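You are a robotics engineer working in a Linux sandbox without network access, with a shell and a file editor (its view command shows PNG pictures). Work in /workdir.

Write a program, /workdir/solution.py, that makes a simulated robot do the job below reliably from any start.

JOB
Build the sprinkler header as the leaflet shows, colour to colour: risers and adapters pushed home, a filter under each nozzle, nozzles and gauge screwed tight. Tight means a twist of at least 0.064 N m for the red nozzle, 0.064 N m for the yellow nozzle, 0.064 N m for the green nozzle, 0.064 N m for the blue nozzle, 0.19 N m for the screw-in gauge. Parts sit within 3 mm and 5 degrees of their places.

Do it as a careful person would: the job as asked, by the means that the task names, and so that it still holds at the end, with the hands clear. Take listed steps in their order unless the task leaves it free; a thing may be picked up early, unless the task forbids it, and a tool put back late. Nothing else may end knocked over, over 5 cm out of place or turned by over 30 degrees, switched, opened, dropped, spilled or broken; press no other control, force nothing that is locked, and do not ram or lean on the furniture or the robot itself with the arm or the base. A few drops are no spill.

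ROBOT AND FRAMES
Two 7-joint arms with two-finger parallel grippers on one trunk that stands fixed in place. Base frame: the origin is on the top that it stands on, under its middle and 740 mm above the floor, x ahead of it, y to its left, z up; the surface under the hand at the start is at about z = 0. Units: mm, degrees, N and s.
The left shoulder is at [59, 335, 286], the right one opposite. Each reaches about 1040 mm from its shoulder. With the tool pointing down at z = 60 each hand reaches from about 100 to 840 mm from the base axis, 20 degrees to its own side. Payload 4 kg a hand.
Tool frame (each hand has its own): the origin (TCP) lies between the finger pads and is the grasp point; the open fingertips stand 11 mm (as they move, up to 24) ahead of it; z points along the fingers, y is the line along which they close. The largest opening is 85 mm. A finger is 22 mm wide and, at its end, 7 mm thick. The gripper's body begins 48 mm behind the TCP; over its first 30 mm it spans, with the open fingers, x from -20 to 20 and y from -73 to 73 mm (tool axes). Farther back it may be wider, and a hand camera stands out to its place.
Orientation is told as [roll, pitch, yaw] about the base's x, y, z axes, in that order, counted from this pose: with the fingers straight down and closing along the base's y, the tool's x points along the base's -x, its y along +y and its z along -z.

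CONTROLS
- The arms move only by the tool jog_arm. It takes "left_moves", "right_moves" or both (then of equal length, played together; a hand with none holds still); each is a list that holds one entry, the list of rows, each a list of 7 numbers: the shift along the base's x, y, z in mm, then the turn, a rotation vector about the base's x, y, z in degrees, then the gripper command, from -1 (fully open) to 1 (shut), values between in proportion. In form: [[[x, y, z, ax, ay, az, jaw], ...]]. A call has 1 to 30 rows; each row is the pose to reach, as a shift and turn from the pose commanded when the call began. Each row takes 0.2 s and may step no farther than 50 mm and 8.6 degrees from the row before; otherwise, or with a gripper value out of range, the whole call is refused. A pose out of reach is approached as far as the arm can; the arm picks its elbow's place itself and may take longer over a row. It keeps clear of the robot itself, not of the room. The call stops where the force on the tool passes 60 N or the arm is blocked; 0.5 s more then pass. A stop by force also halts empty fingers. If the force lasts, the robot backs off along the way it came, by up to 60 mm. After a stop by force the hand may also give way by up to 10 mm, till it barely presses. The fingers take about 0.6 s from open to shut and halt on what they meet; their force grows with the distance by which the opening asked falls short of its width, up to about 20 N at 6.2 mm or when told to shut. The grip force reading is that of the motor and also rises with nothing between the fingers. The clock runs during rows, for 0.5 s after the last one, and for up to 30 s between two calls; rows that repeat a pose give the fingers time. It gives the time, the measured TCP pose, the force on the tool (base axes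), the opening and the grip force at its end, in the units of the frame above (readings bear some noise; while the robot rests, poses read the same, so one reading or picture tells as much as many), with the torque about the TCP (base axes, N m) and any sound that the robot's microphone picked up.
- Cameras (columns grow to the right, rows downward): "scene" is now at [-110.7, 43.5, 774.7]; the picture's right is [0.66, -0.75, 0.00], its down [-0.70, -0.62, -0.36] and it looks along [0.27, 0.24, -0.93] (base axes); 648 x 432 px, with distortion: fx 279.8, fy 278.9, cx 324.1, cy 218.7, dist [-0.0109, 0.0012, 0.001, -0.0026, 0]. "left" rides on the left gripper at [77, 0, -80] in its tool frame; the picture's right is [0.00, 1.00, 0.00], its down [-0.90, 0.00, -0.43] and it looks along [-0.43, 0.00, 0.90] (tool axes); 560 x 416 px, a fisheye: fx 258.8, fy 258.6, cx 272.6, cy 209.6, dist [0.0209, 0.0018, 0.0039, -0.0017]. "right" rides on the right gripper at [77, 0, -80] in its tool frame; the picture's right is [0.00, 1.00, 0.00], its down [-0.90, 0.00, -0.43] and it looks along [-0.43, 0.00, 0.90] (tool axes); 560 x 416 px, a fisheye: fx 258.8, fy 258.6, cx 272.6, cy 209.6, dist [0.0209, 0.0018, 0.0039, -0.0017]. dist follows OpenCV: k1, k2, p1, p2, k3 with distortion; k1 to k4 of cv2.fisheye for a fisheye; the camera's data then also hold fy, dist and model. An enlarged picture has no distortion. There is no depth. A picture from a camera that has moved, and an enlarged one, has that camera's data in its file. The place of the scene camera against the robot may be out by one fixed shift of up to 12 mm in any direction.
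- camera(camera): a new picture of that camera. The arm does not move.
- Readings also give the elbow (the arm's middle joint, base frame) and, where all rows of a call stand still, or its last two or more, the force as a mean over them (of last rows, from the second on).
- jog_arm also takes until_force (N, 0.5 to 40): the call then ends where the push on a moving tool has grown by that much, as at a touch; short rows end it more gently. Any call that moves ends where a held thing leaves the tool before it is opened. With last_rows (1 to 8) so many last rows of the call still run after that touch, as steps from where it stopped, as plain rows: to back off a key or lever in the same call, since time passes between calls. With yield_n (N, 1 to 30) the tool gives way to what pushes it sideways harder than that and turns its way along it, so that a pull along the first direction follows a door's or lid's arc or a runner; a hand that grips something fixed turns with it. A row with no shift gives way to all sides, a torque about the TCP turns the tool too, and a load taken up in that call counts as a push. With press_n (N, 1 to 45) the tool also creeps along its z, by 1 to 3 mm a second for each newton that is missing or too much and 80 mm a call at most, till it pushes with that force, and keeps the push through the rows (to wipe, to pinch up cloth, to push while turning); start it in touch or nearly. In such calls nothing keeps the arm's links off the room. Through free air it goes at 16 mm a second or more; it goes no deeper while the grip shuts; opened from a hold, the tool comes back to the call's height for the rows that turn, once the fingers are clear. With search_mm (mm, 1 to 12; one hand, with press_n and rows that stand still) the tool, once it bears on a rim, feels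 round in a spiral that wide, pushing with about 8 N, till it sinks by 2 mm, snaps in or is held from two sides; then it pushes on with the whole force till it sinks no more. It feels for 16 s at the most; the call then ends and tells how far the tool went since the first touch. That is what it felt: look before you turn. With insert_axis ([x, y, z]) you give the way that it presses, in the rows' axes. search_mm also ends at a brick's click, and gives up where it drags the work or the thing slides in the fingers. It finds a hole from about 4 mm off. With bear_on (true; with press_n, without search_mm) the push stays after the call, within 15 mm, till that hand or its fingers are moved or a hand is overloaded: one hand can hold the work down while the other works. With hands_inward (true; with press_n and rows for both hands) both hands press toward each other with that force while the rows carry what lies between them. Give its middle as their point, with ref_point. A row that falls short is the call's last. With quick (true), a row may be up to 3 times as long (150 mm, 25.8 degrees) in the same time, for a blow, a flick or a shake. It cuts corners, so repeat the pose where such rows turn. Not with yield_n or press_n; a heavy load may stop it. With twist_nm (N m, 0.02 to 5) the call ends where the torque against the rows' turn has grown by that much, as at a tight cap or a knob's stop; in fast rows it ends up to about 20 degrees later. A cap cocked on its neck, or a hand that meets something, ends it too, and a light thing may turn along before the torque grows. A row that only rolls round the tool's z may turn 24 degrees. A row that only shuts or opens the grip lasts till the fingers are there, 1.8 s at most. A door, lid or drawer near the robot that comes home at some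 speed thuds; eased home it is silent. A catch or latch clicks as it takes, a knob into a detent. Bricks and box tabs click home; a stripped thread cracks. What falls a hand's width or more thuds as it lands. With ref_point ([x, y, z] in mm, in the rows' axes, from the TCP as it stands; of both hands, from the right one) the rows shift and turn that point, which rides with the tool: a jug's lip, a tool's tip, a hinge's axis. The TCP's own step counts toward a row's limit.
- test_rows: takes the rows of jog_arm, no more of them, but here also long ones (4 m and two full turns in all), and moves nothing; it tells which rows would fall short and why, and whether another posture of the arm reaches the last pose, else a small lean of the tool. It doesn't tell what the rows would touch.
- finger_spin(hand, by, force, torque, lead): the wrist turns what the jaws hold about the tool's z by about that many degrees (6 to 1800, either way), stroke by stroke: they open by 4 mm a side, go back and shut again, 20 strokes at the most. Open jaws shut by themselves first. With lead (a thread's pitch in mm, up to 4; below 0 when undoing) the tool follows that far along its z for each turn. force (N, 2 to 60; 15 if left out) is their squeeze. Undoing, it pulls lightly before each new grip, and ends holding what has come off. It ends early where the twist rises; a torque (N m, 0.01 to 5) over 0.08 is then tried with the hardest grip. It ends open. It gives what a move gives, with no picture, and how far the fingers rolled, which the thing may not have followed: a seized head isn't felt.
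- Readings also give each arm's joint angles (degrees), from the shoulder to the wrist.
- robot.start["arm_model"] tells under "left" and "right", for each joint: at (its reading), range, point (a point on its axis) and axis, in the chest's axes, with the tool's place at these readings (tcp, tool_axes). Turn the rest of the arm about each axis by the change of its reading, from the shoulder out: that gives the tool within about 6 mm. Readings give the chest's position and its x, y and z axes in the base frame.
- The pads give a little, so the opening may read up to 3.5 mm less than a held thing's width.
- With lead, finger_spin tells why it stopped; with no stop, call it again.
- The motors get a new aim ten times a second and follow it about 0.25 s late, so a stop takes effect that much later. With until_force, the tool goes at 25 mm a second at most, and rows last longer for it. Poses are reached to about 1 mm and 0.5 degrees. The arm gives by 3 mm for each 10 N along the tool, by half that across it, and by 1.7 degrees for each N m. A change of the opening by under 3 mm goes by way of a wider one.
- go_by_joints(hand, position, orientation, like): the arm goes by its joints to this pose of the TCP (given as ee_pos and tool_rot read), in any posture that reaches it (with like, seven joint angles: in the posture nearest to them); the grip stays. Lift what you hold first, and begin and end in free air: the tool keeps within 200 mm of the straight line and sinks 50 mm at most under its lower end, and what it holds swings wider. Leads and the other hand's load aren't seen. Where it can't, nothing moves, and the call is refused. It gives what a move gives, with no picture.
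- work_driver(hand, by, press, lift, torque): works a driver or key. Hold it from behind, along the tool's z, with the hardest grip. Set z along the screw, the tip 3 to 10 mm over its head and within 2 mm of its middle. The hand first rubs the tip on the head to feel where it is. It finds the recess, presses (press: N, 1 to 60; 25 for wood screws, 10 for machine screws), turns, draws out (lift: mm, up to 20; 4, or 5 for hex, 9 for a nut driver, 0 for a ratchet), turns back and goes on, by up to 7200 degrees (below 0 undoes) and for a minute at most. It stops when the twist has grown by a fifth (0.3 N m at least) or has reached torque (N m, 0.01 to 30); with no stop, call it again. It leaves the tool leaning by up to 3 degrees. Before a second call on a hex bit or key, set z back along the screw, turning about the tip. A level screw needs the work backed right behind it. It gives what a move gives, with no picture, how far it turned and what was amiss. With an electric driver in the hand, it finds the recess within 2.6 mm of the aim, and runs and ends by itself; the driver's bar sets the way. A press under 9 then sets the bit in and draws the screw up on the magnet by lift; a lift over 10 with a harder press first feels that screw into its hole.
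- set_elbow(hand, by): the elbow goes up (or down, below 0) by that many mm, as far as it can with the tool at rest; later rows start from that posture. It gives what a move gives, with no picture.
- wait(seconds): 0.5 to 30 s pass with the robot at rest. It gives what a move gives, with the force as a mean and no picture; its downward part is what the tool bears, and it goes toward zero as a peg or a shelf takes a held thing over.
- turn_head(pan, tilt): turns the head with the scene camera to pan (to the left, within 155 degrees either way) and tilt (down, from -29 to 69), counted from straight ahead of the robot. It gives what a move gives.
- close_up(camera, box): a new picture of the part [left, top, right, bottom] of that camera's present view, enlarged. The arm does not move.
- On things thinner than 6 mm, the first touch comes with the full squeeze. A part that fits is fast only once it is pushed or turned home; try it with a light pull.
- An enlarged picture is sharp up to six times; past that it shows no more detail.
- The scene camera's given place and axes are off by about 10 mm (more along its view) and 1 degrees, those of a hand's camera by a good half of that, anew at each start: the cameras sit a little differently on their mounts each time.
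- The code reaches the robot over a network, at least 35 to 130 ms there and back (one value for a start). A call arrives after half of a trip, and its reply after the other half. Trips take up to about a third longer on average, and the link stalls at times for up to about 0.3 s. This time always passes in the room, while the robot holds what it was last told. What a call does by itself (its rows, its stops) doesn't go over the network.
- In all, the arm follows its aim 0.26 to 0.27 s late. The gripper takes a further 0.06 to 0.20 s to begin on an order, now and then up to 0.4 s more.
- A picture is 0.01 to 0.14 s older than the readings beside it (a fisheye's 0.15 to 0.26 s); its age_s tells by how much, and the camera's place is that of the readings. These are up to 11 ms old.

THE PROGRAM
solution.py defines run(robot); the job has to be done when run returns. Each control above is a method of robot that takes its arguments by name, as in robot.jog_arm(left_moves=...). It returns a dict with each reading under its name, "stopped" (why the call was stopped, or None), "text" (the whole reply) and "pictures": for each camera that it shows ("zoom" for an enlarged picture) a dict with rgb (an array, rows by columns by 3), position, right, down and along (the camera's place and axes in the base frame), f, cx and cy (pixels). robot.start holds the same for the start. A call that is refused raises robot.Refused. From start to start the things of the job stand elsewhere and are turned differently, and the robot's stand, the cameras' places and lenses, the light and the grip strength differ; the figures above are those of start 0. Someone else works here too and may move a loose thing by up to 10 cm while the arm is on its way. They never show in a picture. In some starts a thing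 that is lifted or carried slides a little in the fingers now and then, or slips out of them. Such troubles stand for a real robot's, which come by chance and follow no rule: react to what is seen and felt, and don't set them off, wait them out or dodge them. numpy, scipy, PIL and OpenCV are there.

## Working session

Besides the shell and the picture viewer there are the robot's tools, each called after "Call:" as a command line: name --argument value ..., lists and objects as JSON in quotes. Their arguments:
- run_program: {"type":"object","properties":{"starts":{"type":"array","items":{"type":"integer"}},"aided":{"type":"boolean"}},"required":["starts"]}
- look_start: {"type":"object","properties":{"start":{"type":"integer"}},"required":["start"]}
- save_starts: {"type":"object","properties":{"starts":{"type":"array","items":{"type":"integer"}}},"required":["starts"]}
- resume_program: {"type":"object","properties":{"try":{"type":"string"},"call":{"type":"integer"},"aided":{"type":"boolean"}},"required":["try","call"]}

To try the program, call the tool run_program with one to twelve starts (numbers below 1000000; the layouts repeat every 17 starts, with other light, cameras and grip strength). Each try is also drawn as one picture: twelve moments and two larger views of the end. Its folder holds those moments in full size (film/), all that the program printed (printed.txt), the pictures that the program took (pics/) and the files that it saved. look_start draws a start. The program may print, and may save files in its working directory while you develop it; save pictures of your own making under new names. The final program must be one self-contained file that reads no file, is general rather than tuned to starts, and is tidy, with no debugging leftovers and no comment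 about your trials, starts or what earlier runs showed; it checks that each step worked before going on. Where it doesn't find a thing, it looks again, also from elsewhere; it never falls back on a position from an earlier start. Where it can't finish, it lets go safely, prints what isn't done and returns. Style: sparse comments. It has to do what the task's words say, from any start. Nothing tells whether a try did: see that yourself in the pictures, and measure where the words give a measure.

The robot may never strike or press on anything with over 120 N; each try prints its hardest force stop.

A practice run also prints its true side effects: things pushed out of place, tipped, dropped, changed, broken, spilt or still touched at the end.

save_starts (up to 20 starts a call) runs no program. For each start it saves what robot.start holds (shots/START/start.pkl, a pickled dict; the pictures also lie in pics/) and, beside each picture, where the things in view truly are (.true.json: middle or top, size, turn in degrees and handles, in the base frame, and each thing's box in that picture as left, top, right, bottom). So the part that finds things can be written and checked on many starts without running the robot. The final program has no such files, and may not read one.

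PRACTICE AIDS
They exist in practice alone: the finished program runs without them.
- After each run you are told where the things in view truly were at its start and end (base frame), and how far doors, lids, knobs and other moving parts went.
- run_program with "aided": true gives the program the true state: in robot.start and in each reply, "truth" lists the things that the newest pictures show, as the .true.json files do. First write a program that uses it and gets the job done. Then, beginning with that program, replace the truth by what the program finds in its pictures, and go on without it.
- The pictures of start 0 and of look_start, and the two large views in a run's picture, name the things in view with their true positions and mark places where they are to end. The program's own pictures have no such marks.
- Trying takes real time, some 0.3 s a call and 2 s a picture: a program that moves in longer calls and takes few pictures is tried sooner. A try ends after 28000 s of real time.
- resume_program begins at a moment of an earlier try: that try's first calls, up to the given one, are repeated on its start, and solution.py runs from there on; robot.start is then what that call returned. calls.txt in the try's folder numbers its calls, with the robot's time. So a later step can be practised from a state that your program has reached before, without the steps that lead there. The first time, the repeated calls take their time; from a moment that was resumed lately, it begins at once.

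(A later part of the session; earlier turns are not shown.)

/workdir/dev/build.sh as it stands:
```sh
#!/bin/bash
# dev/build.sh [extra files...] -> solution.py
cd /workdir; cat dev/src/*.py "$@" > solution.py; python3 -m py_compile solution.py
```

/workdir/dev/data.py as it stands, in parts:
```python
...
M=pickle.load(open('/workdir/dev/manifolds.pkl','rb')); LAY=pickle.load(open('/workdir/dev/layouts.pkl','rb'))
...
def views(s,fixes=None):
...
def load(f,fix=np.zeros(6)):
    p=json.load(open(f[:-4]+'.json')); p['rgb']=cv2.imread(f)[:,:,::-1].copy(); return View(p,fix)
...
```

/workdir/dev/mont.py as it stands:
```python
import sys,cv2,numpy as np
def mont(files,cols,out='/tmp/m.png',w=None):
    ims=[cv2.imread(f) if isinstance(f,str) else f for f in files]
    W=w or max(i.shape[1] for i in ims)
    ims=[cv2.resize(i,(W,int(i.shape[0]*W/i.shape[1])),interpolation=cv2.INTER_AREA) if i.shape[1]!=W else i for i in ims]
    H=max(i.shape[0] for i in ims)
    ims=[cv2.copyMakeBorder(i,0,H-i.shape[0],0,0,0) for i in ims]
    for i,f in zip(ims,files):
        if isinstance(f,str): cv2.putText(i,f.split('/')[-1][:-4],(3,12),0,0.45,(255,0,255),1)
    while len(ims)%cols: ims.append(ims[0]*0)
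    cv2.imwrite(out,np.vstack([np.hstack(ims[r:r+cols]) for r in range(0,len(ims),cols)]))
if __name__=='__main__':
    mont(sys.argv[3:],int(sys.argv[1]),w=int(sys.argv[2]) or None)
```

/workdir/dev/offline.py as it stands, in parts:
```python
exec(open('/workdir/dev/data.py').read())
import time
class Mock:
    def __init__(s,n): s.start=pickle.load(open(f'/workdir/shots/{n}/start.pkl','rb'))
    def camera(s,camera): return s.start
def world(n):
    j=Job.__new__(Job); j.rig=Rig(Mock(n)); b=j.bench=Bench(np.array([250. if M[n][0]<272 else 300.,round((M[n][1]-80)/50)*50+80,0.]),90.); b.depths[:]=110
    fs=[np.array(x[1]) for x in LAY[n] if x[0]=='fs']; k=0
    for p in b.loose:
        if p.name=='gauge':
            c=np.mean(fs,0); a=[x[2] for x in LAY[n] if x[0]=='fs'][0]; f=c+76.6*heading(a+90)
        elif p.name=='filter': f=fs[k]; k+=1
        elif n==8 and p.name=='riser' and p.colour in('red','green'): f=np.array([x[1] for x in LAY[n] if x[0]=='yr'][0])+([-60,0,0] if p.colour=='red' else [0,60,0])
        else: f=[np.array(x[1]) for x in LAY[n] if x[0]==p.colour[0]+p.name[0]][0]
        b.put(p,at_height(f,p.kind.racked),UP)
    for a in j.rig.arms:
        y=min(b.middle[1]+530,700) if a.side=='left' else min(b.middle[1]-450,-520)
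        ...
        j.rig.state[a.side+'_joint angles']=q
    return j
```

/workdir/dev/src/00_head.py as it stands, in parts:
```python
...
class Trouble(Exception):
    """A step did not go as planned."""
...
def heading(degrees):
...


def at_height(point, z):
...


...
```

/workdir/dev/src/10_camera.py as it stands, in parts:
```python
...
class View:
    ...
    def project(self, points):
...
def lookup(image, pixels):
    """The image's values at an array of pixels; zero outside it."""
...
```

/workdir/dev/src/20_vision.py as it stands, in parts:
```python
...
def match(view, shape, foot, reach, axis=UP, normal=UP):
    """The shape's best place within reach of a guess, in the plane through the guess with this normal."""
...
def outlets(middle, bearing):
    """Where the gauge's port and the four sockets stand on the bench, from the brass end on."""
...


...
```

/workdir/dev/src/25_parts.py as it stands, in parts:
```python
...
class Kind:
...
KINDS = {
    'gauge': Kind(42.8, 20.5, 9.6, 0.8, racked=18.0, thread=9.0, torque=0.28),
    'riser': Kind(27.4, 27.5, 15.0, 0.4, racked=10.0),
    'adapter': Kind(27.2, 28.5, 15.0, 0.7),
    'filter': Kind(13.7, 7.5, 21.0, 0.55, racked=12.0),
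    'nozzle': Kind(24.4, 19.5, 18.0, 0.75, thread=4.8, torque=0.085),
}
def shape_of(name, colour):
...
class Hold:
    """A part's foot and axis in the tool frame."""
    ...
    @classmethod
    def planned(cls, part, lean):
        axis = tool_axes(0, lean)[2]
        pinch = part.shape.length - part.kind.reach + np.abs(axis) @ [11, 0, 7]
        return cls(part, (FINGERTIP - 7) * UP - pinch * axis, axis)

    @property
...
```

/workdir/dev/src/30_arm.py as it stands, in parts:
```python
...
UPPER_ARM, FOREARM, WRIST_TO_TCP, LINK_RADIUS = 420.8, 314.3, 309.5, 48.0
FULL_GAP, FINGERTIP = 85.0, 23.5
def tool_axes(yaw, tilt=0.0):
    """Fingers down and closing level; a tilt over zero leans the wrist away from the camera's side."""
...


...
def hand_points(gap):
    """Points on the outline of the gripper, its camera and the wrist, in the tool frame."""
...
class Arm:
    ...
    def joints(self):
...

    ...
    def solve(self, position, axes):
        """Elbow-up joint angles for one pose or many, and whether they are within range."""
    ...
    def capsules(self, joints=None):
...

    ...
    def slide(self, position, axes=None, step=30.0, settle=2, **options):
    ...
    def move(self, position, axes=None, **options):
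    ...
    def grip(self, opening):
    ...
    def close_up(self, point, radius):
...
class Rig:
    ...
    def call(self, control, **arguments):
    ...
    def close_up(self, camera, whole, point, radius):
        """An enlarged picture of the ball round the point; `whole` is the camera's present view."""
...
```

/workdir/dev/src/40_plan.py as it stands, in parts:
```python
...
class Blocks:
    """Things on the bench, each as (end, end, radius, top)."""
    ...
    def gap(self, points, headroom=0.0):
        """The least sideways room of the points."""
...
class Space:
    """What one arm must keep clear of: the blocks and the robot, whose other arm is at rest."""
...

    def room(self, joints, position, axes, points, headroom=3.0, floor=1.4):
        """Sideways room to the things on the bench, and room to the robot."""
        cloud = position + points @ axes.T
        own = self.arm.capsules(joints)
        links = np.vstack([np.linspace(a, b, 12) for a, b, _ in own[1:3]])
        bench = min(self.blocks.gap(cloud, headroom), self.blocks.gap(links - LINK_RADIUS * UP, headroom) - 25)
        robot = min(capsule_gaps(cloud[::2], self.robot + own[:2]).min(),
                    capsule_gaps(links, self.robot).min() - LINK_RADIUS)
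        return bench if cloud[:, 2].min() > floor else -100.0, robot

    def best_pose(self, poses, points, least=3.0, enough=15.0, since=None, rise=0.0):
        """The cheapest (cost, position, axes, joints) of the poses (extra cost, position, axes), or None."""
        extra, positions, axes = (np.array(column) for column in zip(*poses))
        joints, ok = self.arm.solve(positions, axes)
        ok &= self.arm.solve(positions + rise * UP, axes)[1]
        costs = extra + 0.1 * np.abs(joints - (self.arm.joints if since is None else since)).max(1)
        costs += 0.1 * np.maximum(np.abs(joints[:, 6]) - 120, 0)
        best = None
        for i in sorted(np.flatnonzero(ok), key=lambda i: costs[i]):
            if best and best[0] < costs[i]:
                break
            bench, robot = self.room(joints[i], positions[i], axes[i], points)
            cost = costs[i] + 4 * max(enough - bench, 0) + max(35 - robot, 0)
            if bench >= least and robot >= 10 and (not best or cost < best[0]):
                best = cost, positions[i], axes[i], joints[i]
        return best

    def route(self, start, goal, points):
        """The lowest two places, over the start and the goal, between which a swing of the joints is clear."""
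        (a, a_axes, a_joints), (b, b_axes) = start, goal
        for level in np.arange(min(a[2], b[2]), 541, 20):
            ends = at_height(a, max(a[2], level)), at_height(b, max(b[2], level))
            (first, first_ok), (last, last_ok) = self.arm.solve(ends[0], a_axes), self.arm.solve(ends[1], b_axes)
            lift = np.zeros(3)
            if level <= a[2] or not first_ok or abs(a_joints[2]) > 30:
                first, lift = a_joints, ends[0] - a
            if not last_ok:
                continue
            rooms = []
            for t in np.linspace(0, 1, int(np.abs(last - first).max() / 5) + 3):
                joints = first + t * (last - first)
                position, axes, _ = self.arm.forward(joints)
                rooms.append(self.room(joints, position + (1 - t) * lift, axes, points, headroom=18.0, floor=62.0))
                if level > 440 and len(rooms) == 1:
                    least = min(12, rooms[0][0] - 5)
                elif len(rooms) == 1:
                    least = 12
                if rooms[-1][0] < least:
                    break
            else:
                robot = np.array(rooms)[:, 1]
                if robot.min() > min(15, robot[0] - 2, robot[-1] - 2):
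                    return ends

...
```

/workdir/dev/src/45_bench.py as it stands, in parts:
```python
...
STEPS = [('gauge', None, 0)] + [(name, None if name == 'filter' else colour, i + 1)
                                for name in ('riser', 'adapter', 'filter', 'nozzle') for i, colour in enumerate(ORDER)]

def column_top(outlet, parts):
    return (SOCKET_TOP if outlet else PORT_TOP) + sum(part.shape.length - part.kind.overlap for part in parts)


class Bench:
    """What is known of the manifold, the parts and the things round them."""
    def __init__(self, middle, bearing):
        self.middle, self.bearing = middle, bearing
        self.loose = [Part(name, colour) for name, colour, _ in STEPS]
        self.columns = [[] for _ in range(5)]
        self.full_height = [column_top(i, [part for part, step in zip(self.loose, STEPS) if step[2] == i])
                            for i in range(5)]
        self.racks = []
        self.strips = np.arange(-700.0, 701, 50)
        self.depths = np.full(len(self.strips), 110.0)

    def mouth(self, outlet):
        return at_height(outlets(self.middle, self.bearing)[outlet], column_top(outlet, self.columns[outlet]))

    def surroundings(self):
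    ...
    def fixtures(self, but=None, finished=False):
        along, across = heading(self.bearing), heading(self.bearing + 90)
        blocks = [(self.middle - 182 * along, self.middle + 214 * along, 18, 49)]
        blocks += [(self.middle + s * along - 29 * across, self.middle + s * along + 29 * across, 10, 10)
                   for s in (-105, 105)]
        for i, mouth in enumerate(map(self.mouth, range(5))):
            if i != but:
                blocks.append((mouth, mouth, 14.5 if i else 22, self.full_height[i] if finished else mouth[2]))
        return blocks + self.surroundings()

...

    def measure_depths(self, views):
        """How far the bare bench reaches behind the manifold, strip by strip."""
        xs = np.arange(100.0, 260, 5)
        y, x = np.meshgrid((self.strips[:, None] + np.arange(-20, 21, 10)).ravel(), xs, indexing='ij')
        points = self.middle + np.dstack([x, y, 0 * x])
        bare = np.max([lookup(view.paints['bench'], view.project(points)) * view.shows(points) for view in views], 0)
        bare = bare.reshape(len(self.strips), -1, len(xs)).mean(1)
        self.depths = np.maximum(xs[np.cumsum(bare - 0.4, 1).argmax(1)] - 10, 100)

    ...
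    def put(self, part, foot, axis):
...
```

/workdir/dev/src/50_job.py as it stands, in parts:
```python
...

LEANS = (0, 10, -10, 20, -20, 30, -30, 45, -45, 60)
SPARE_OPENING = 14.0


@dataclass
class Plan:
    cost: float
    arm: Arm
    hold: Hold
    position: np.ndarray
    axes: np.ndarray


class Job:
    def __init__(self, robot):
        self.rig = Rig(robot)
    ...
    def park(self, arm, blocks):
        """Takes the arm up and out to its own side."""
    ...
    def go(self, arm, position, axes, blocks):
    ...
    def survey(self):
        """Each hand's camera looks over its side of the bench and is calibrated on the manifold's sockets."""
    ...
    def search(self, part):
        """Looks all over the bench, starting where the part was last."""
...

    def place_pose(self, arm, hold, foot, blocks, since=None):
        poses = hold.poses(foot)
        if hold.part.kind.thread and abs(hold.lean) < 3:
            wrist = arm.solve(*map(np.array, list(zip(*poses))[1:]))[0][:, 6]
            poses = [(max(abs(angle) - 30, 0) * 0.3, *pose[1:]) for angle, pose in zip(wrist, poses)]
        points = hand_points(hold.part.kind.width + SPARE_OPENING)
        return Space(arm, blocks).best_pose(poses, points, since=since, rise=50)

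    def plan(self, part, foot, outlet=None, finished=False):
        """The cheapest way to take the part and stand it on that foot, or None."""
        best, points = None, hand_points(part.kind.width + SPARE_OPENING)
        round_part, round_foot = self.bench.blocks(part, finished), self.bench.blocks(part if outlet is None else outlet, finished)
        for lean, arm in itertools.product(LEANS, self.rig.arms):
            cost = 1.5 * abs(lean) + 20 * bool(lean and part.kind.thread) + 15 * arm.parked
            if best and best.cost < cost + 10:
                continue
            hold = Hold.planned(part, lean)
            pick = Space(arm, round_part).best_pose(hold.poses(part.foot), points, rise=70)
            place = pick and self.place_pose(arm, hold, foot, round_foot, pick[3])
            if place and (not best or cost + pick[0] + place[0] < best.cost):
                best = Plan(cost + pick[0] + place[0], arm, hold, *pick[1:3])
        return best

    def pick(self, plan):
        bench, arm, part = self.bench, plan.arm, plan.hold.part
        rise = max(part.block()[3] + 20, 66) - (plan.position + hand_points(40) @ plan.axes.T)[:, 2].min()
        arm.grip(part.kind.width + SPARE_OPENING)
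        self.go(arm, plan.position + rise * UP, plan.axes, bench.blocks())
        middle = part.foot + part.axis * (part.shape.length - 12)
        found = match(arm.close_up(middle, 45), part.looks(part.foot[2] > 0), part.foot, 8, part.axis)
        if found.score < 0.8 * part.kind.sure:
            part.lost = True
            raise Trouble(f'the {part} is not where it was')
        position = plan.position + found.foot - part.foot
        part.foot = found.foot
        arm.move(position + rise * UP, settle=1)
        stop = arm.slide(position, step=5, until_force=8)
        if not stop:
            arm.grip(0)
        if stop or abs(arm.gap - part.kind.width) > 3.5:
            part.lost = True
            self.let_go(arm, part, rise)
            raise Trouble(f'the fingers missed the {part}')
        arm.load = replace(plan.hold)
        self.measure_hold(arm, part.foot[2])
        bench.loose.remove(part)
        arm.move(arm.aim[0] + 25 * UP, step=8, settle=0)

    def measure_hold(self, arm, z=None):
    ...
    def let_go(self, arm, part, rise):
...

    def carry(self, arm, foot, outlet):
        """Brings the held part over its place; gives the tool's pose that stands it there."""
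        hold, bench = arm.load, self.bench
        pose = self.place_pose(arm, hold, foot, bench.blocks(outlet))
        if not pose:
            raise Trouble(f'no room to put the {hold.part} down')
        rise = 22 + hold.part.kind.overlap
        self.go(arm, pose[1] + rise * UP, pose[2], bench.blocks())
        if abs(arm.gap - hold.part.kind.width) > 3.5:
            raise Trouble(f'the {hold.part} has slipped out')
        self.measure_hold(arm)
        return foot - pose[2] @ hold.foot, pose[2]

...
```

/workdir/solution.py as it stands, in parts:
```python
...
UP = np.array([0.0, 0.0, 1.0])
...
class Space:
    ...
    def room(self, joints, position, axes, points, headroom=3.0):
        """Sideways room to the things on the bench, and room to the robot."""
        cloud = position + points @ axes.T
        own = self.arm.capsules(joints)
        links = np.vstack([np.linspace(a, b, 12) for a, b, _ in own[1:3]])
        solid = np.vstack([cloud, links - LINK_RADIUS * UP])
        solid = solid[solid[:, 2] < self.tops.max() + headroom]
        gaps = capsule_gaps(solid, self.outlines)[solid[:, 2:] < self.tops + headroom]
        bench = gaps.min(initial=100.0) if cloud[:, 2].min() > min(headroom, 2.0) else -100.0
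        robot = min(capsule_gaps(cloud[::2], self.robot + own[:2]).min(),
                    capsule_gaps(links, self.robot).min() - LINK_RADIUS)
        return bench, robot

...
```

```bash
cd /workdir; python3 - <<'E'
p='/workdir/dev/src/25_parts.py'; s=open(p).read()
s=s.replace("""    def planned(cls, part, lean):
        axis = tool_axes(0, lean)[2]
        pinch = part.shape.length - part.kind.reach + np.abs(axis) @ [11, 0, 7]
        return cls(part, (FINGERTIP - 7) * UP - pinch * axis, axis)
""","""    def planned(cls, part, lean, offset=0.0):
        across, _, axis = tool_axes(0, lean)
        pinch = part.shape.length - part.kind.reach + np.abs(axis) @ [11, 0, 7]
        return cls(part, (FINGERTIP - 7) * UP - pinch * axis + offset * across, axis)

    @property
    def centred(self):
        middle = self.foot + self.axis * (self.part.shape.length - 10)
        return abs(self.lean) < 4.5 and np.hypot(*middle[:2]) < 2.0
""")
open(p,'w').write(s)

p='/workdir/dev/src/45_bench.py'; s=open(p).read()
s=s.replace("""def column_top(outlet, parts):
    return (SOCKET_TOP if outlet else PORT_TOP) + sum(part.shape.length - part.kind.overlap for part in parts)


""","""def seat_heights():
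    heights, tops = {}, [PORT_TOP] + 4 * [SOCKET_TOP]
    for name, colour, outlet in STEPS:
        heights[name, outlet] = tops[outlet] - KINDS[name].overlap
        tops[outlet] = heights[name, outlet] + shape_of(name, colour).length
    return heights, tops


SEAT_HEIGHTS, FULL_HEIGHTS = seat_heights()


""")
s=s.replace("""        self.columns = [[] for _ in range(5)]
        self.full_height = [column_top(i, [part for part, step in zip(self.loose, STEPS) if step[2] == i])
                            for i in range(5)]
""","""        self.tops = [PORT_TOP] + 4 * [SOCKET_TOP]
""")
s=s.replace("""    def mouth(self, outlet):
        return at_height(outlets(self.middle, self.bearing)[outlet], column_top(outlet, self.columns[outlet]))
""","""    def seat(self, name, outlet):
        return at_height(outlets(self.middle, self.bearing)[outlet], SEAT_HEIGHTS[name, outlet])
""")
s=s.replace("self.middle + 214 * along, 18, 49)]","self.middle + 214 * along, 17, 48)]")
s=s.replace("""        for i, mouth in enumerate(map(self.mouth, range(5))):
            if i != but:
                blocks.append((mouth, mouth, 14.5 if i else 22, self.full_height[i] if finished else mouth[2]))
""","""        for i, (place, top) in enumerate(zip(outlets(self.middle, self.bearing), FULL_HEIGHTS if finished else self.tops)):
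            if i != but:
                blocks.append((place, place, 22 if i == 0 and top > PORT_TOP else 14, top))
""")
s=s.replace("""    def measure_depths(""","""    def free_spots(self, part):
        \"\"\"Places in front of the manifold to stand the part on, the best first.\"\"\"
        blocks = Blocks(self.blocks(but=part))
        spots = [self.middle + [x, y, 0] for x in range(-230, -80, 25) for y in range(-400, 401, 25)]
        costs = [np.linalg.norm(spot - part.foot) + 8 * max(70 - blocks.gap(spot[None]), 0) for spot in spots]
        return [spots[i] for i in np.argsort(costs) if blocks.gap(spots[i][None]) > 40]

    def measure_depths(""")
open(p,'w').write(s)

p='/workdir/dev/src/50_job.py'; s=open(p).read()
s=s.replace("""LEANS = (0, 10, -10, 20, -20, 30, -30, 45, -45, 60)
""","""# cost, lean of the hand, offset of the part across the fingers
GRASPS = sorted((20 * (abs(lean) > 4) + 1.5 * abs(lean) + 3 * abs(offset), lean, offset)
                for lean in (0, 4, -4, 10, -10, 20, -20, 30, -30, 45, -45, 60) for offset in (0, 6, -6))
""")
i=s.index("    def place_pose("); j=s.index("    def pick(")
s=s[:i]+'''    def place_pose(self, arm, hold, foot, blocks, since=None):
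        poses = hold.poses(foot)
        if hold.part.kind.thread and hold.centred:
            mid_stroke = arm.solve(*hold.pose(foot, np.arange(0, 360, 10)))[0][:, 6] + 60 * arm.mirror[1]
            poses = [(0.3 * max(abs(angle) - 70, 0), *pose[1:]) for angle, pose in zip(mid_stroke, poses)]
        points = hand_points(hold.part.kind.width + SPARE_OPENING)
        return Space(arm, blocks).best_pose(poses, points, since=since, rise=50)

    def plan(self, part, foot, outlet=None, finished=False, limit=np.inf):
        """The cheapest way to take the part and stand it on that foot, or None."""
        best, points = None, hand_points(part.kind.width + SPARE_OPENING)
        round_part, round_foot = self.bench.blocks(part, finished), self.bench.blocks(part if outlet is None else outlet)
        for (cost, lean, offset), arm in itertools.product(GRASPS, self.rig.arms):
            hold = Hold.planned(part, lean, offset)
            cost += 15 * arm.parked + 20 * bool(part.kind.thread and outlet is not None and not hold.centred)
            if cost + 10 > limit:
                continue
            pick = Space(arm, round_part).best_pose(hold.poses(part.foot), points, rise=70, limit=limit - cost)
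            place = pick and self.place_pose(arm, hold, foot, round_foot, pick[3])
            if place and cost + pick[0] + place[0] < limit:
                limit = cost + pick[0] + place[0]
                best = Plan(limit, arm, hold, *pick[1:3])
        return best

    def detour(self, part, outlet, finished):
        """A plan for moving the part to a spot from where it is easily fitted, and that spot; or None."""
        bench, foot, axis = self.bench, part.foot, part.axis
        for spot in bench.free_spots(part)[:40]:
            part.foot, part.axis = spot, UP
            onward = self.plan(part, bench.seat(part.name, outlet), outlet, finished, limit=EASY)
            part.foot, part.axis = foot, axis
            plan = onward and self.plan(part, spot)
            if plan:
                return plan, spot

'''+s[j:]
s=s.replace("SPARE_OPENING = 14.0\n","SPARE_OPENING = 14.0\nEASY = 90.0\n")
i=s.index("    def carry(")
s=s[:i]+'''    def carry(self, arm, foot, outlet=None):
        """Brings the held part over its place; gives the tool's position that stands it there."""
        hold, bench = arm.load, self.bench
        pose = self.place_pose(arm, hold, foot, bench.blocks(outlet))
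        if not pose:
            raise Trouble(f'no room to put the {hold.part} down')
        self.go(arm, pose[1] + (66 if outlet is None else 22 + hold.part.kind.overlap) * UP, pose[2], bench.blocks())
        if abs(arm.gap - hold.part.kind.width) > 3.5:
            raise Trouble(f'the {hold.part} has slipped out')
        self.measure_hold(arm)
        return foot - pose[2] @ hold.foot

    def set_down(self, arm, spot):
        part = arm.load.part
        position = self.carry(arm, spot)
        arm.move(position + 8 * UP, step=12, settle=1)
        arm.slide(position - 3 * UP, step=2, until_force=4)
        self.let_go(arm, part, part.kind.reach + 25)
        self.bench.loose.append(part)
        self.bench.put(part, spot, UP)

    def fit(self, arm, outlet):
        hold, part, kind = arm.load, arm.load.part, arm.load.part.kind
        seat = self.bench.seat(part.name, outlet)
        position = self.carry(arm, seat, outlet)
        arm.move(position + (kind.overlap + 5) * UP, step=10)
        stop = arm.slide(position + (kind.thread - 3) * UP, step=2, until_force=5)
        left = arm.position[2] - position[2] - kind.thread
        if kind.thread:
            if not hold.centred:
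                self.let_go(arm, part, kind.reach + 15)
                self.bench.tops[outlet] = seat[2] + kind.thread + part.shape.length
                arm = self.straddle(part, seat + kind.thread * UP, outlet)
            self.screw(arm, part)
        elif part.name != 'filter':
            stop = arm.slide(position - 8 * UP, step=2, until_force=20)
            snapped = 'snap' in self.rig.state['text']
            arm.move(at_height(arm.position, arm.position[2] + 1))
        self.let_go(arm, part, kind.reach + 25)
        found = match(arm.close_up(seat + part.shape.length * UP, 45), part.shape, seat, 6)
        self.bench.tops[outlet] = seat[2] + part.shape.length
        return found

    def straddle(self, part, foot, outlet):
        """Brings open fingers squarely round a part that stands on its thread; gives the arm."""
        options = []
        for arm, lean in itertools.product(self.rig.arms, (0, 2, -2, 4, -4)):
            pose = self.place_pose(arm, Hold.planned(part, lean), foot - part.kind.thread * UP, self.bench.blocks(outlet))
            if pose:
                options.append((pose[0] + 30 * arm.parked + 10 * abs(lean), arm, pose[1] + part.kind.thread * UP, pose[2]))
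        if not options:
            raise Trouble(f'the {part} cannot be turned')
        _, arm, position, axes = min(options, key=lambda option: option[0])
        arm.grip(part.kind.width + SPARE_OPENING)
        self.go(arm, position + (part.kind.reach + 20) * UP, axes, self.bench.blocks())
        arm.move(position, step=5, until_force=8)
        return arm

    def screw(self, arm, part):
        kind = part.kind
        for _ in range(6):
            reply = self.rig.call('finger_spin', hand=arm.side, by=720, force=30, torque=kind.torque, lead=1.5)
            arm.aim = arm.position, arm.axes
            if reply['stopped']:
                break
        arm.opening = arm.gap

    def clear_way(self):
        """Parts that would be hard to take from between the finished columns are stood aside first."""
        for part, (name, _, outlet) in zip(list(self.bench.loose), STEPS):
            if not part.kind.racked and not part.lost and not self.plan(
                    part, self.bench.seat(name, outlet), outlet, finished=True, limit=EASY + 20):
                detour = self.detour(part, outlet, finished=True)
                if detour:
                    self.pick(detour[0])
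                    self.set_down(detour[0].arm, detour[1])

    def step(self, name, colour, outlet):
        bench = self.bench
        for _ in range(6):
            part = min((part for part in bench.loose if (part.name, part.colour) == (name, colour)), key=lambda part: part.lost)
            if part.lost:
                self.search(part)
            plan = self.plan(part, bench.seat(name, outlet), outlet)
            if not plan:
                raise Trouble(f'the {part} cannot be reached')
            try:
                self.pick(plan)
            except Trouble as trouble:
                print(f'{trouble}; trying again')
                continue
            return self.fit(plan.arm, outlet)
        raise Trouble(f'the {part} could not be picked up')

    def build(self):
        self.survey()
        self.clear_way()
        for step in STEPS:
            self.step(*step)
        for arm in self.rig.arms:
            if not arm.parked:
                self.park(arm, self.bench.blocks())


def run(robot):
    try:
        Job(robot).build()
    except Trouble as trouble:
        print(f'Not done: {trouble}')
'''
open(p,'w').write(s)

p='/workdir/dev/src/40_plan.py'; s=open(p).read()
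s=s.replace("least=3.0, enough=15.0, since=None, rise=0.0):","least=3.0, enough=12.0, since=None, rise=0.0, limit=np.inf):")
s=s.replace("""            if best and best[0] < costs[i]:
                break
""","""            if costs[i] > limit:
                break
""")
s=s.replace("""            if bench >= least and robot >= 10 and (not best or cost < best[0]):
                best = cost, positions[i], axes[i], joints[i]
""","""            if bench >= least and robot >= 10 and cost < limit:
                limit, best = cost, (cost, positions[i], axes[i], joints[i])
""")
s=s.replace("""        links = np.vstack([np.linspace(a, b, 12) for a, b, _ in own[1:3]])
        bench = min(self.blocks.gap(cloud, headroom), self.blocks.gap(links - LINK_RADIUS * UP, headroom) - 25)
""","""        links = np.vstack([np.linspace(a, b, 12) for a, b, _ in own[1:3]])
        bench = min(bench, self.blocks.gap(links - LINK_RADIUS * UP, headroom) - 25)
""")
s=s.replace("""        own = self.arm.capsules(joints)
""","""        bench = self.blocks.gap(cloud, headroom) if cloud[:, 2].min() > floor else -100.0
        if bench < 0 and not thorough:
            return bench, 0.0
        own = self.arm.capsules(joints)
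""")
s=s.replace("return bench if cloud[:, 2].min() > floor else -100.0, robot","return bench, robot")
s=s.replace("headroom=3.0, floor=1.4):","headroom=3.0, floor=1.4, thorough=False):").replace("headroom=18.0, floor=62.0))","18.0, 62.0, level > 440))")
open(p,'w').write(s)
E
cat > /tmp/a.py <<'E'
exec(open('/workdir/dev/offline.py').read())
def d(pl): return f'{pl.arm.side[0]}'+(f'{pl.hold.lean:+.0f}' if abs(pl.hold.lean)>1 else '')+('o' if abs((pl.hold.foot+pl.hold.axis*(16.5-pl.hold.foot[2])/pl.hold.axis[2])[0])>3 else '')+(f'({pl.cost:.0f})' if pl.cost>70 else '')
for n in (map(int,sys.argv[1:]) if sys.argv[1:] else range(17)):
    j=world(n); b=j.bench; out=[]; t=time.time(); b.depths[:]=np.where(abs(b.strips)<260,130,200)
    for p,(name,_,o) in zip(list(b.loose),STEPS):
        if not p.kind.racked and not j.plan(p,b.seat(name,o),o,True,EASY+20):
            de=j.detour(p,o,True); tag=p.colour[0]+name[0]
            out.append(f'[{tag} {(p.foot-b.middle)[:2].round()} '+(f'{d(de[0])}]' if de else 'NONE]'))
            if de: p.foot=de[1]
    for name,col,o in STEPS:
        p=[p for p in b.loose if (p.name,p.colour)==(name,col)][0]
        pl=j.plan(p,b.seat(name,o),o)
        tag=(col or ' ')[0].strip()+name[0]
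        out.append(f'{tag}:NONE{(p.foot-b.middle)[:2].round()}' if not pl else f'{tag}:{d(pl)}')
        b.loose.remove(p); b.tops[o]=b.seat(name,o)[2]+p.shape.length
    print(n,' '.join(out),round(time.time()-t),flush=True)
E
(python3 /tmp/a.py 0 1 2 3 4 5 6 7 8 > /tmp/o1 2>&1 & python3 /tmp/a.py 9 10 11 12 13 14 15 16 >/tmp/o2 2>&1; wait); cat /tmp/o1 /tmp/o2
```

```text
Still running in the background as job /tmp/bash_jobs.1000/fa6e6b60d128 (pid 3319).
```

```bash
cat /tmp/o1 /tmp/o2; ps aux | grep a.py | head
```

```text
0 [ra [45. 40.] r-4] [ga [-38. 153.] r+10o(122)] [yn [-39.  47.] r-4] [gn [  32. -174.] ro] g:l rr:l-4o yr:l+4 gr:l br:l ra:r-4 ya:r ga:r+10 ba:r f:l f:l f:l f:r rn:r yn:r gn:r bn:r 35
1 [ya [-40. -78.] l] g:r rr:r+4 yr:l+20(103) gr:l br:l ra:r-4 ya:l ga:r ba:r-4 f:l f:l f:l f:l rn:l-4 yn:r-4 gn:l-4 bn:r-10(107) 26
2 [yn [41. 57.] r+4] g:r rr:r+4 yr:l-4 gr:l-20(78) br:l ra:r-4 ya:r ga:l-4 ba:r-20(84) f:l f:l f:l f:l rn:l-4 yn:r+4 gn:l-4 bn:r 27
3 [ya [-37.  45.] r(79)] [yn [-42. -94.] r-4o(87)] g:l-4 rr:l-4o(75) yr:l-4 gr:l br:l ra:l-4o ya:r-4 ga:l-20(78) ba:l-30(98) f:l-4 f:l-4 f:r f:r rn:r-20(107) yn:r-4 gn:r bn:r 46
4 [ra [-34.  17.] r-4o(82)] [ya [ 33. -56.] l-4o] [rn [ -45. -114.] l-10o(111)] g:l rr:l+4 yr:l-4 gr:l br:l ra:r-20(87) ya:l-4 ga:l-30(91) ba:r+10(83) f:l f:l f:l f:l rn:l-10(81) yn:r-10(98) gn:l-4 bn:r 104
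5 [ra [31. 40.] l-10o(94)] [ya [-30. -12.] ro(71)] [rn [ -39. -141.] r+4o(76)] [bn [  44. -158.] l] g:l rr:l+4 yr:l-4 gr:l br:l ra:l-10 ya:r+4 ga:l-30(92) ba:r+10o(99) f:l f:l f:l f:r rn:l-4 yn:r+4o(92) gn:r bn:r 66
6 [rn [ -31. -172.] lo(72)] [yn [-36.  -9.] l-20o(125)] g:r rr:l-4 yr:l gr:l br:l ra:r-4 ya:r ga:r-4 ba:r+4 f:l f:l f:l f:l rn:l yn:l-4 gn:l-4 bn:r 75
7 [yn [-39.  33.] l] g:l+4 rr:r-4(89) yr:r gr:r-4 br:r ra:r-4 ya:r-4 ga:r ba:r f:l-4(70) f:l-20(85) f:l f:l+4o rn:l-4 yn:r-4 gn:l bn:l 25
8 [bn [ 40. -59.] l] g:r rr:l-20(92) yr:l-4 gr:l br:l-10 ra:r ya:r-20o(104) ga:r ba:r-10o(98) f:l f:l f:l f:r rn:l-4 yn:r gn:l-20(101) bn:l-4 40
9 [ya [35.  8.] ro] [rn [ 34. -61.] l] g:r rr:l-20o(128) yr:l-4 gr:l-4 br:l-4 ra:r-4 ya:r ga:r-4 ba:r f:l f:l f:l f:l rn:l-4 yn:r gn:l bn:r 31
10 [ya [-36. -80.] ro] [bn [ -46. -140.] l-4o] g:l-4 rr:l-20(114) yr:l-4 gr:l br:l ra:r-4 ya:r ga:r-20(84) ba:ro f:l f:l f:l f:l rn:l-4 yn:r gn:r-10(107) bn:l 55
11 [gn [-188. -145.] l-20(110)] g:r rr:r yr:l gr:l-10 br:l ra:r+4o(83) ya:l-4 ga:r-4 ba:r f:l f:l f:l f:l rn:l-4 yn:r-4 gn:l-4 bn:r-4 33
12 [rn [ -23. -131.] NONE] g:l rr:l yr:l-4 gr:l br:l ra:r+10(87) ya:r ga:l ba:r-10(88) f:l f:l f:r f:r rn:NONE[ -23. -131.] yn:r gn:r-4 bn:r 200
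13 [ya [44. 43.] l-4] [rn [-200.  -67.] r-20o(118)] [yn [-45.   5.] r-4o(74)] [gn [-161. -159.] l-20(93)] g:r rr:r+10(79) yr:l+4 gr:l br:l ra:r-4o(72) ya:r ga:r-4 ba:r f:l f:l f:l f:l rn:r+4 yn:r gn:l-4 bn:r 60
14 [ra [-31.  45.] l+4o(80)] [ya [ 28. -34.] l+20o(157)] [rn [-180.  -31.] l-20(99)] [gn [ 43. -98.] NONE] g:r-20(108) rr:l yr:l-4 gr:r-4 br:r ra:l-4 ya:r-30(90) ga:l-4 ba:r-4 f:r f:r f:r f:r+4 rn:l-4 yn:l-4 gn:NONE[ 43. -98.] bn:l+10(83) 182
15 g:r rr:r+4 yr:l-4 gr:l-10 br:l ra:l ya:l+4 ga:r ba:l-4 f:r-10 f:r-4 f:r-4 f:r-4 rn:l yn:l gn:l bn:l 16
agent     3346  0.0  0.0   4320  2612 ?        S    19:15   0:00 grep a.py
```

```bash
cd /workdir; kill -- -$(cat /tmp/bash_jobs.1000/fa6e6b60d128/pid); cat > /tmp/b.py <<'E'
exec(open('/workdir/dev/data.py').read())
F=pickle.load(open('/workdir/dev/fixes.pkl','rb'))
fs=[]
for s,k in ((4,('left','calA')),(4,('right','calB')),(3,('right','calA')),(16,('right','calB'))):
    V=views(s,F); v=V[k]; m=F[s,k[0]][1]
    # ortho picture at z=4
    y,x=np.meshgrid(np.arange(230,-200,-0.3),np.arange(70,-70,-0.3)); P=m+np.dstack([x,y,0*x+4])
    im=lookup(v.rgb,v.project(P))[:,:,::-1].copy()
    for t in (-30,30): cv2.line(im,(0,int((70-t)/.3)),(im.shape[1],int((70-t)/.3)),(0,0,255),1)
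    cv2.imwrite(f'/tmp/f{len(fs)}.png',im); fs.append(f'/tmp/f{len(fs)}.png')
mont(fs,2,w=900)
E
python3 /tmp/b.py
```

```text
(no output)
```

View /tmp/m.png

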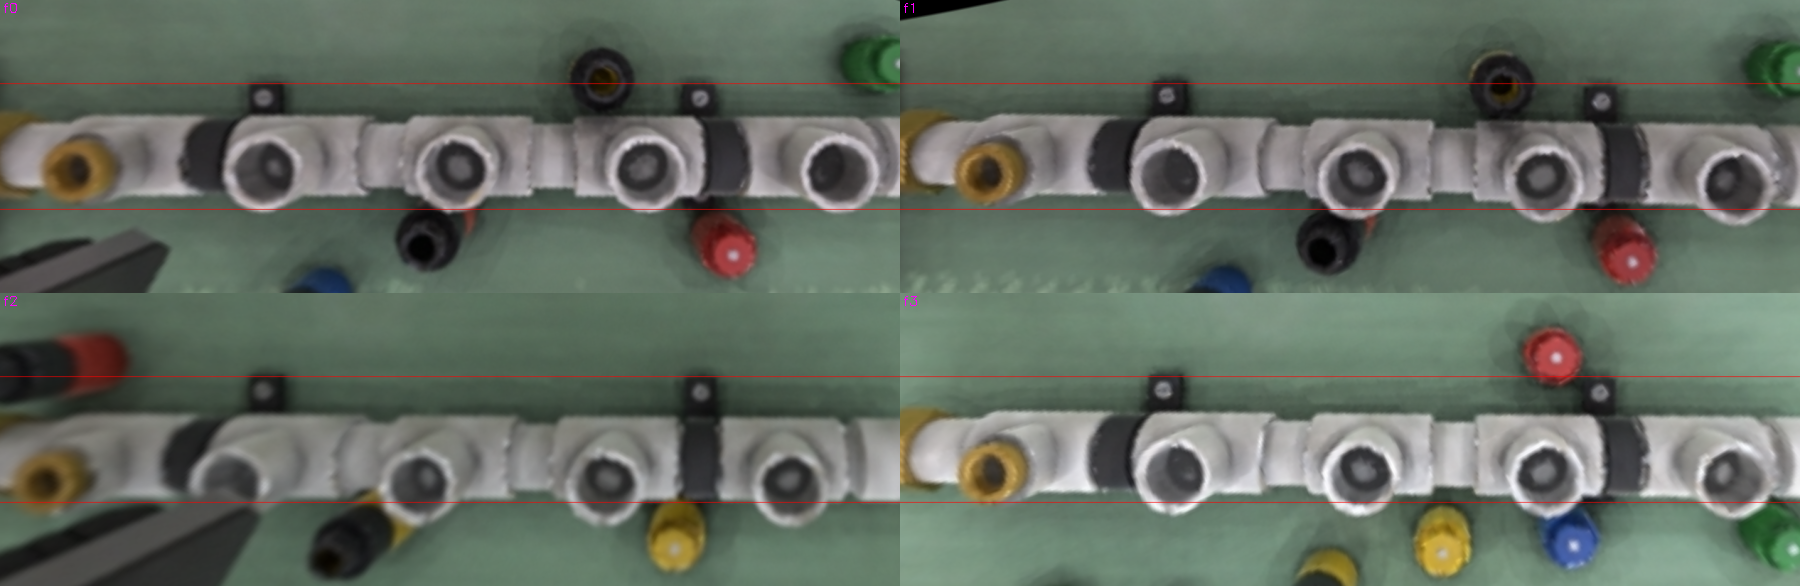

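```bash
cd /workdir; python3 - <<'E'
p='/workdir/dev/src/45_bench.py'; s=open(p).read()
s=s.replace("""        along, across = heading(self.bearing), heading(self.bearing + 90)
""","""        along = heading(self.bearing)
""")
s=s.replace("""        blocks += [(self.middle + s * along - 29 * across, self.middle + s * along + 29 * across, 10, 10)
                   for s in (-105, 105)]
""","")
open(p,'w').write(s)
p='/workdir/dev/src/25_parts.py'; s=open(p).read()
s=s.replace("Kind(24.4, 19.5,","Kind(24.4, 17.5,")
open(p,'w').write(s)
p='/workdir/dev/src/50_job.py'; s=open(p).read()
s=s.replace("(20 * (abs(lean) > 4) + 1.5 * abs(lean) + 3 * abs(offset), lean, offset)","(15 * bool(lean) + 1.5 * abs(lean) + 3 * abs(offset), lean, offset)")
s=s.replace("""    axes: np.ndarray


class Job""","""    axes: np.ndarray
    foot: np.ndarray


class Job""")
i=s.index("    def plan("); j=s.index("    def pick(")
s=s[:i]+'''    def plan(self, part, feet, outlet=None, finished=False, limit=np.inf):
        """The cheapest way to take the part and stand it on one of these feet, or None."""
        best, points = None, hand_points(part.kind.width + SPARE_OPENING)
        round_part, round_foot = self.bench.blocks(part, finished), self.bench.blocks(part if outlet is None else outlet)
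        for (cost, lean, offset), arm in itertools.product(GRASPS, self.rig.arms):
            hold = Hold.planned(part, lean, offset)
            cost += 15 * arm.parked + 20 * bool(part.kind.thread and outlet is not None and not hold.centred)
            pick = cost + 10 < limit and Space(arm, round_part).best_pose(
                hold.poses(part.foot), points, rise=70, limit=limit - cost)
            for foot in feet if pick else ():
                place = self.place_pose(arm, hold, foot, round_foot, pick[3])
                if place and cost + pick[0] + place[0] < limit:
                    limit = cost + pick[0] + place[0]
                    best = Plan(limit, arm, hold, *pick[1:3], foot)
        return best

    def detour(self, part, outlet, finished):
        """A plan for standing the part on a spot from where it is easily fitted, or None."""
        bench, foot, axis, spots = self.bench, part.foot, part.axis, []
        for spot in bench.free_spots(part)[:60]:
            if len(spots) < 4 and all(np.linalg.norm(spot - other) > 45 for other in spots):
                part.foot, part.axis = spot, UP
                if self.plan(part, [bench.seat(part.name, outlet)], outlet, finished, limit=EASY - 15):
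                    spots.append(spot)
        part.foot, part.axis = foot, axis
        return self.plan(part, spots)

'''+s[j:]
s=s.replace("part, self.bench.seat(name, outlet), outlet, finished=True, limit=EASY + 20)","part, [self.bench.seat(name, outlet)], outlet, finished=True, limit=EASY + 20)")
s=s.replace("""                    self.pick(detour[0])
                    self.set_down(detour[0].arm, detour[1])""","""                    self.pick(detour)
                    self.set_down(detour.arm, detour.foot)""")
s=s.replace("self.plan(part, bench.seat(name, outlet), outlet)","self.plan(part, [bench.seat(name, outlet)], outlet)")
open(p,'w').write(s)
E
cat > dev/tail.py <<'E'


# ---- dev logging
import pickle, time, sys, traceback
np.set_printoptions(precision=1, suppress=True, linewidth=250)
_log = open('log.txt', 'w'); _shots = []; _J = {}
def say(*a): print(*a, file=_log, flush=True)
def _f(x):
    if isinstance(x, Match): return f'M({x.foot} ax{np.round(x.axis,2).tolist()} e{x.edge:.2f} p{x.paint:.2f} r{x.ring:.2f} s{x.score:.2f})'
    if isinstance(x, Plan): return f'Plan({x.cost:.0f} {x.arm.side} {x.hold.part} lean{x.hold.lean:.0f} f{x.hold.foot} at{x.position} to{x.foot})'
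    if isinstance(x, Arm): return x.side
    if isinstance(x, Hold): return f'Hold({x.foot} lean{x.lean:.1f})'
    if isinstance(x, (list, tuple)): return '[' + ' '.join(map(_f, x[:5])) + ']' if len(x) < 6 else f'<{len(x)}>'
    if isinstance(x, View): return 'V'
    if isinstance(x, np.ndarray) and x.ndim > 1: return 'R'
    if isinstance(x, float): return f'{x:.2f}'
    return str(x)
def _wrap(cls, name, enter=True):
    if not hasattr(cls, name): return
    fn = getattr(cls, name)
    def w(self, *a, **k):
        if enter: say(f'> {name}', *map(_f, a), f'cpu{time.process_time():.0f}')
        try: r = fn(self, *a, **k)
        except Trouble as e: say(f'! {name}: {e}'); raise
        if r is not None: say(f'< {name}', _f(r))
        return r
    setattr(cls, name, w)
for _n in 'survey search pick measure_hold set_down fit straddle screw clear_way step park push press verify recover enter tamp'.split(): _wrap(Job, _n)
for _n in 'detour find_manifold'.split(): _wrap(Job, _n, False)
_match = match
def match(view, *a, **k):
    m = _match(view, *a, **k)
    if sys._getframe(1).f_code.co_name not in ('spot', '<listcomp>', 'calibrate', 'gone'): say('   match', _f(m))
    return m
_cu = Rig.close_up
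def _close_up(self, camera, whole, point, radius):
    v = _cu(self, camera, whole, point, radius)
    arm = [a for a in self.arms if a.side == camera]
    _shots.append(dict(n=self.robot.n, caller=sys._getframe(2).f_code.co_name, pic={k: x for k, x in self.robot.last['pictures']['zoom'].items() if k != 'rgb'}, mount=whole.mount, fix=whole.fix, point=point,
                       pose=arm and (arm[0].position, arm[0].axes), hold=arm and arm[0].load and (arm[0].load.foot, arm[0].load.axis), part=_J.get('part'), truth=self.robot.last.get('truth')))
    return v
Rig.close_up = _close_up
_pick = Job.pick
def _p(self, plan): _J['part'] = (plan.hold.part.name, plan.hold.part.colour); return _pick(self, plan)
Job.pick = _p
class _Robot:
    def __init__(s, r): s.r = r; s.start = r.start; s.Refused = r.Refused; s.n = 0; s.side = 'left'
    def __getattr__(s, name):
        def call(**k):
            s.n += 1
            try: r = s.last = getattr(s.r, name)(**k)
            except s.Refused as e: say(f'  {s.n} {name} REFUSED {e}'); raise
            if name in ('camera', 'close_up'):
                t = ''
                if r.get('truth') and _J.get('part'):
                    nm, col = _J['part']
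                    t = [(x.get('middle'), x.get('size')) for x in r['truth'] if nm in x['name'] and (not col or col in x['name'])]
                say(f'  {s.n} {name} {k["camera"]}', t); return r
            h = s.side = k.get('hand') or ('left' if 'left_moves' in k else 'right' if 'right_moves' in k else s.side)
            rows = k.get(h + '_moves'); o = {a: b for a, b in k.items() if 'moves' not in a and a not in ('hand', 'like', 'position', 'orientation')}
            extra = [l for l in r['text'].split('\n') if any(w in l for w in ('heard', 'rolled', 'went since', 'reach', 'left the', 'slid'))]
            say(f'  {s.n} t{r["time"]:.0f} {h[0]} {name[:4]}', np.array(rows[0][-1]) if rows else '', o or '', '->', np.array(r[h + '_ee_pos']), np.array(r[h + '_tool_rot']).round(), 'F', np.array(r[h + '_ft_force']), 'gap', r[h + '_finger_gap'],
                'q', np.array(r[h + '_joint angles']).round().astype(int) if name != 'jog_arm' else '', (r['stopped'] or '')[:110], extra or '')
            return r
        return call
_run = run
def run(robot):
    try: _run(_Robot(robot))
    except Exception: say(traceback.format_exc()); print(traceback.format_exc()[-600:])
    pickle.dump(_shots, open('shots.pkl', 'wb'))
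E
cat > /tmp/a.py <<'E'
exec(open('/workdir/dev/offline.py').read())
def d(pl): return f'{pl.arm.side[0]}'+(f'{pl.hold.lean:+.0f}' if abs(pl.hold.lean)>1 else '')+('o' if abs((pl.hold.foot+pl.hold.axis*(16.5-pl.hold.foot[2])/pl.hold.axis[2])[0])>3 else '')+(f'({pl.cost:.0f})' if pl.cost>70 else '')
for n in (map(int,sys.argv[1:]) if sys.argv[1:] else range(17)):
    j=world(n); b=j.bench; out=[]; t=time.time(); b.depths[:]=np.where(abs(b.strips)<260,130,200)
    for p,(name,_,o) in zip(list(b.loose),STEPS):
        if not p.kind.racked and not j.plan(p,[b.seat(name,o)],o,True,EASY+20):
            de=j.detour(p,o,True); tag=p.colour[0]+name[0]
            out.append(f'[{tag} {(p.foot-b.middle)[:2].round()} '+(f'{d(de)}]' if de else 'NONE]'))
            if de: p.foot=de.foot
    for name,col,o in STEPS:
        p=[p for p in b.loose if (p.name,p.colour)==(name,col)][0]
        pl=j.plan(p,[b.seat(name,o)],o)
        tag=(col or ' ')[0].strip()+name[0]
        out.append(f'{tag}:NONE{(p.foot-b.middle)[:2].round()}' if not pl else f'{tag}:{d(pl)}')
        b.loose.remove(p); b.tops[o]=b.seat(name,o)[2]+p.shape.length
    print(n,' '.join(out),round(time.time()-t),flush=True)
E
cp /tmp/a.py dev/plantest.py
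export OMP_NUM_THREADS=1 OPENBLAS_NUM_THREADS=1; (timeout 250 python3 /tmp/a.py 14 12 > /tmp/o1 2>&1 & timeout 250 python3 /tmp/a.py 16 4 >/tmp/o2 2>&1; wait); cat /tmp/o1 /tmp/o2; dev/build.sh dev/tail.py; python3 -c "
import json;print(json.load(open('shots/0/pics/000_scene.true.json'))[:1])" 2>&1 | cut -c1-400
```

```text
14 [ra [-31.  45.] lo(79)] [ya [ 28. -34.] l-4o(90)] [rn [-180.  -31.] NONE] [gn [ 43. -98.] NONE] g:r-20(103) rr:l yr:r gr:r br:r ra:l ya:l ga:lo(72) ba:r-4 f:r f:r f:r f:r rn:l-20(115) yn:l gn:NONE[ 43. -98.] bn:l+10(78) 164
12 [rn [ -23. -131.] NONE] g:l rr:l yr:l gr:l br:l ra:r+10(82) ya:r ga:l ba:r-10(83) f:l f:l f:r f:r rn:NONE[ -23. -131.] yn:r gn:r bn:r 48
16 [ya [-68.  25.] l-20(72)] [rn [ 42. -80.] NONE] [yn [-45. -30.] NONE] [bn [-42. -89.] ro] g:l rr:l yr:lo gr:l br:l ra:l-10 ya:l-10 ga:l-10 ba:l-20(72) f:l f:l f:l f:l rn:NONE[ 42. -80.] yn:NONE[-45. -30.] gn:r-4(72) bn:r 178
4 [ra [-34.  17.] ro] [ya [ 33. -56.] ro(82)] g:l rr:l yr:l gr:l br:l ra:l-10 ya:r-10(74) ga:l-30(86) ba:r+10(78) f:l f:l f:l f:l rn:r-20(100) yn:r-10(94) gn:l bn:r 64
Traceback (most recent call last):
  File "<string>", line 2, in <module>
    import json;print(json.load(open('shots/0/pics/000_scene.true.json'))[:1])
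                      ~~~~~~~~~~~~~~~~~~~~~~~~~~~~~~~~~~~~~~~~~~~~~~~~~~~^^^^
KeyError: slice(None, 1, None)
```

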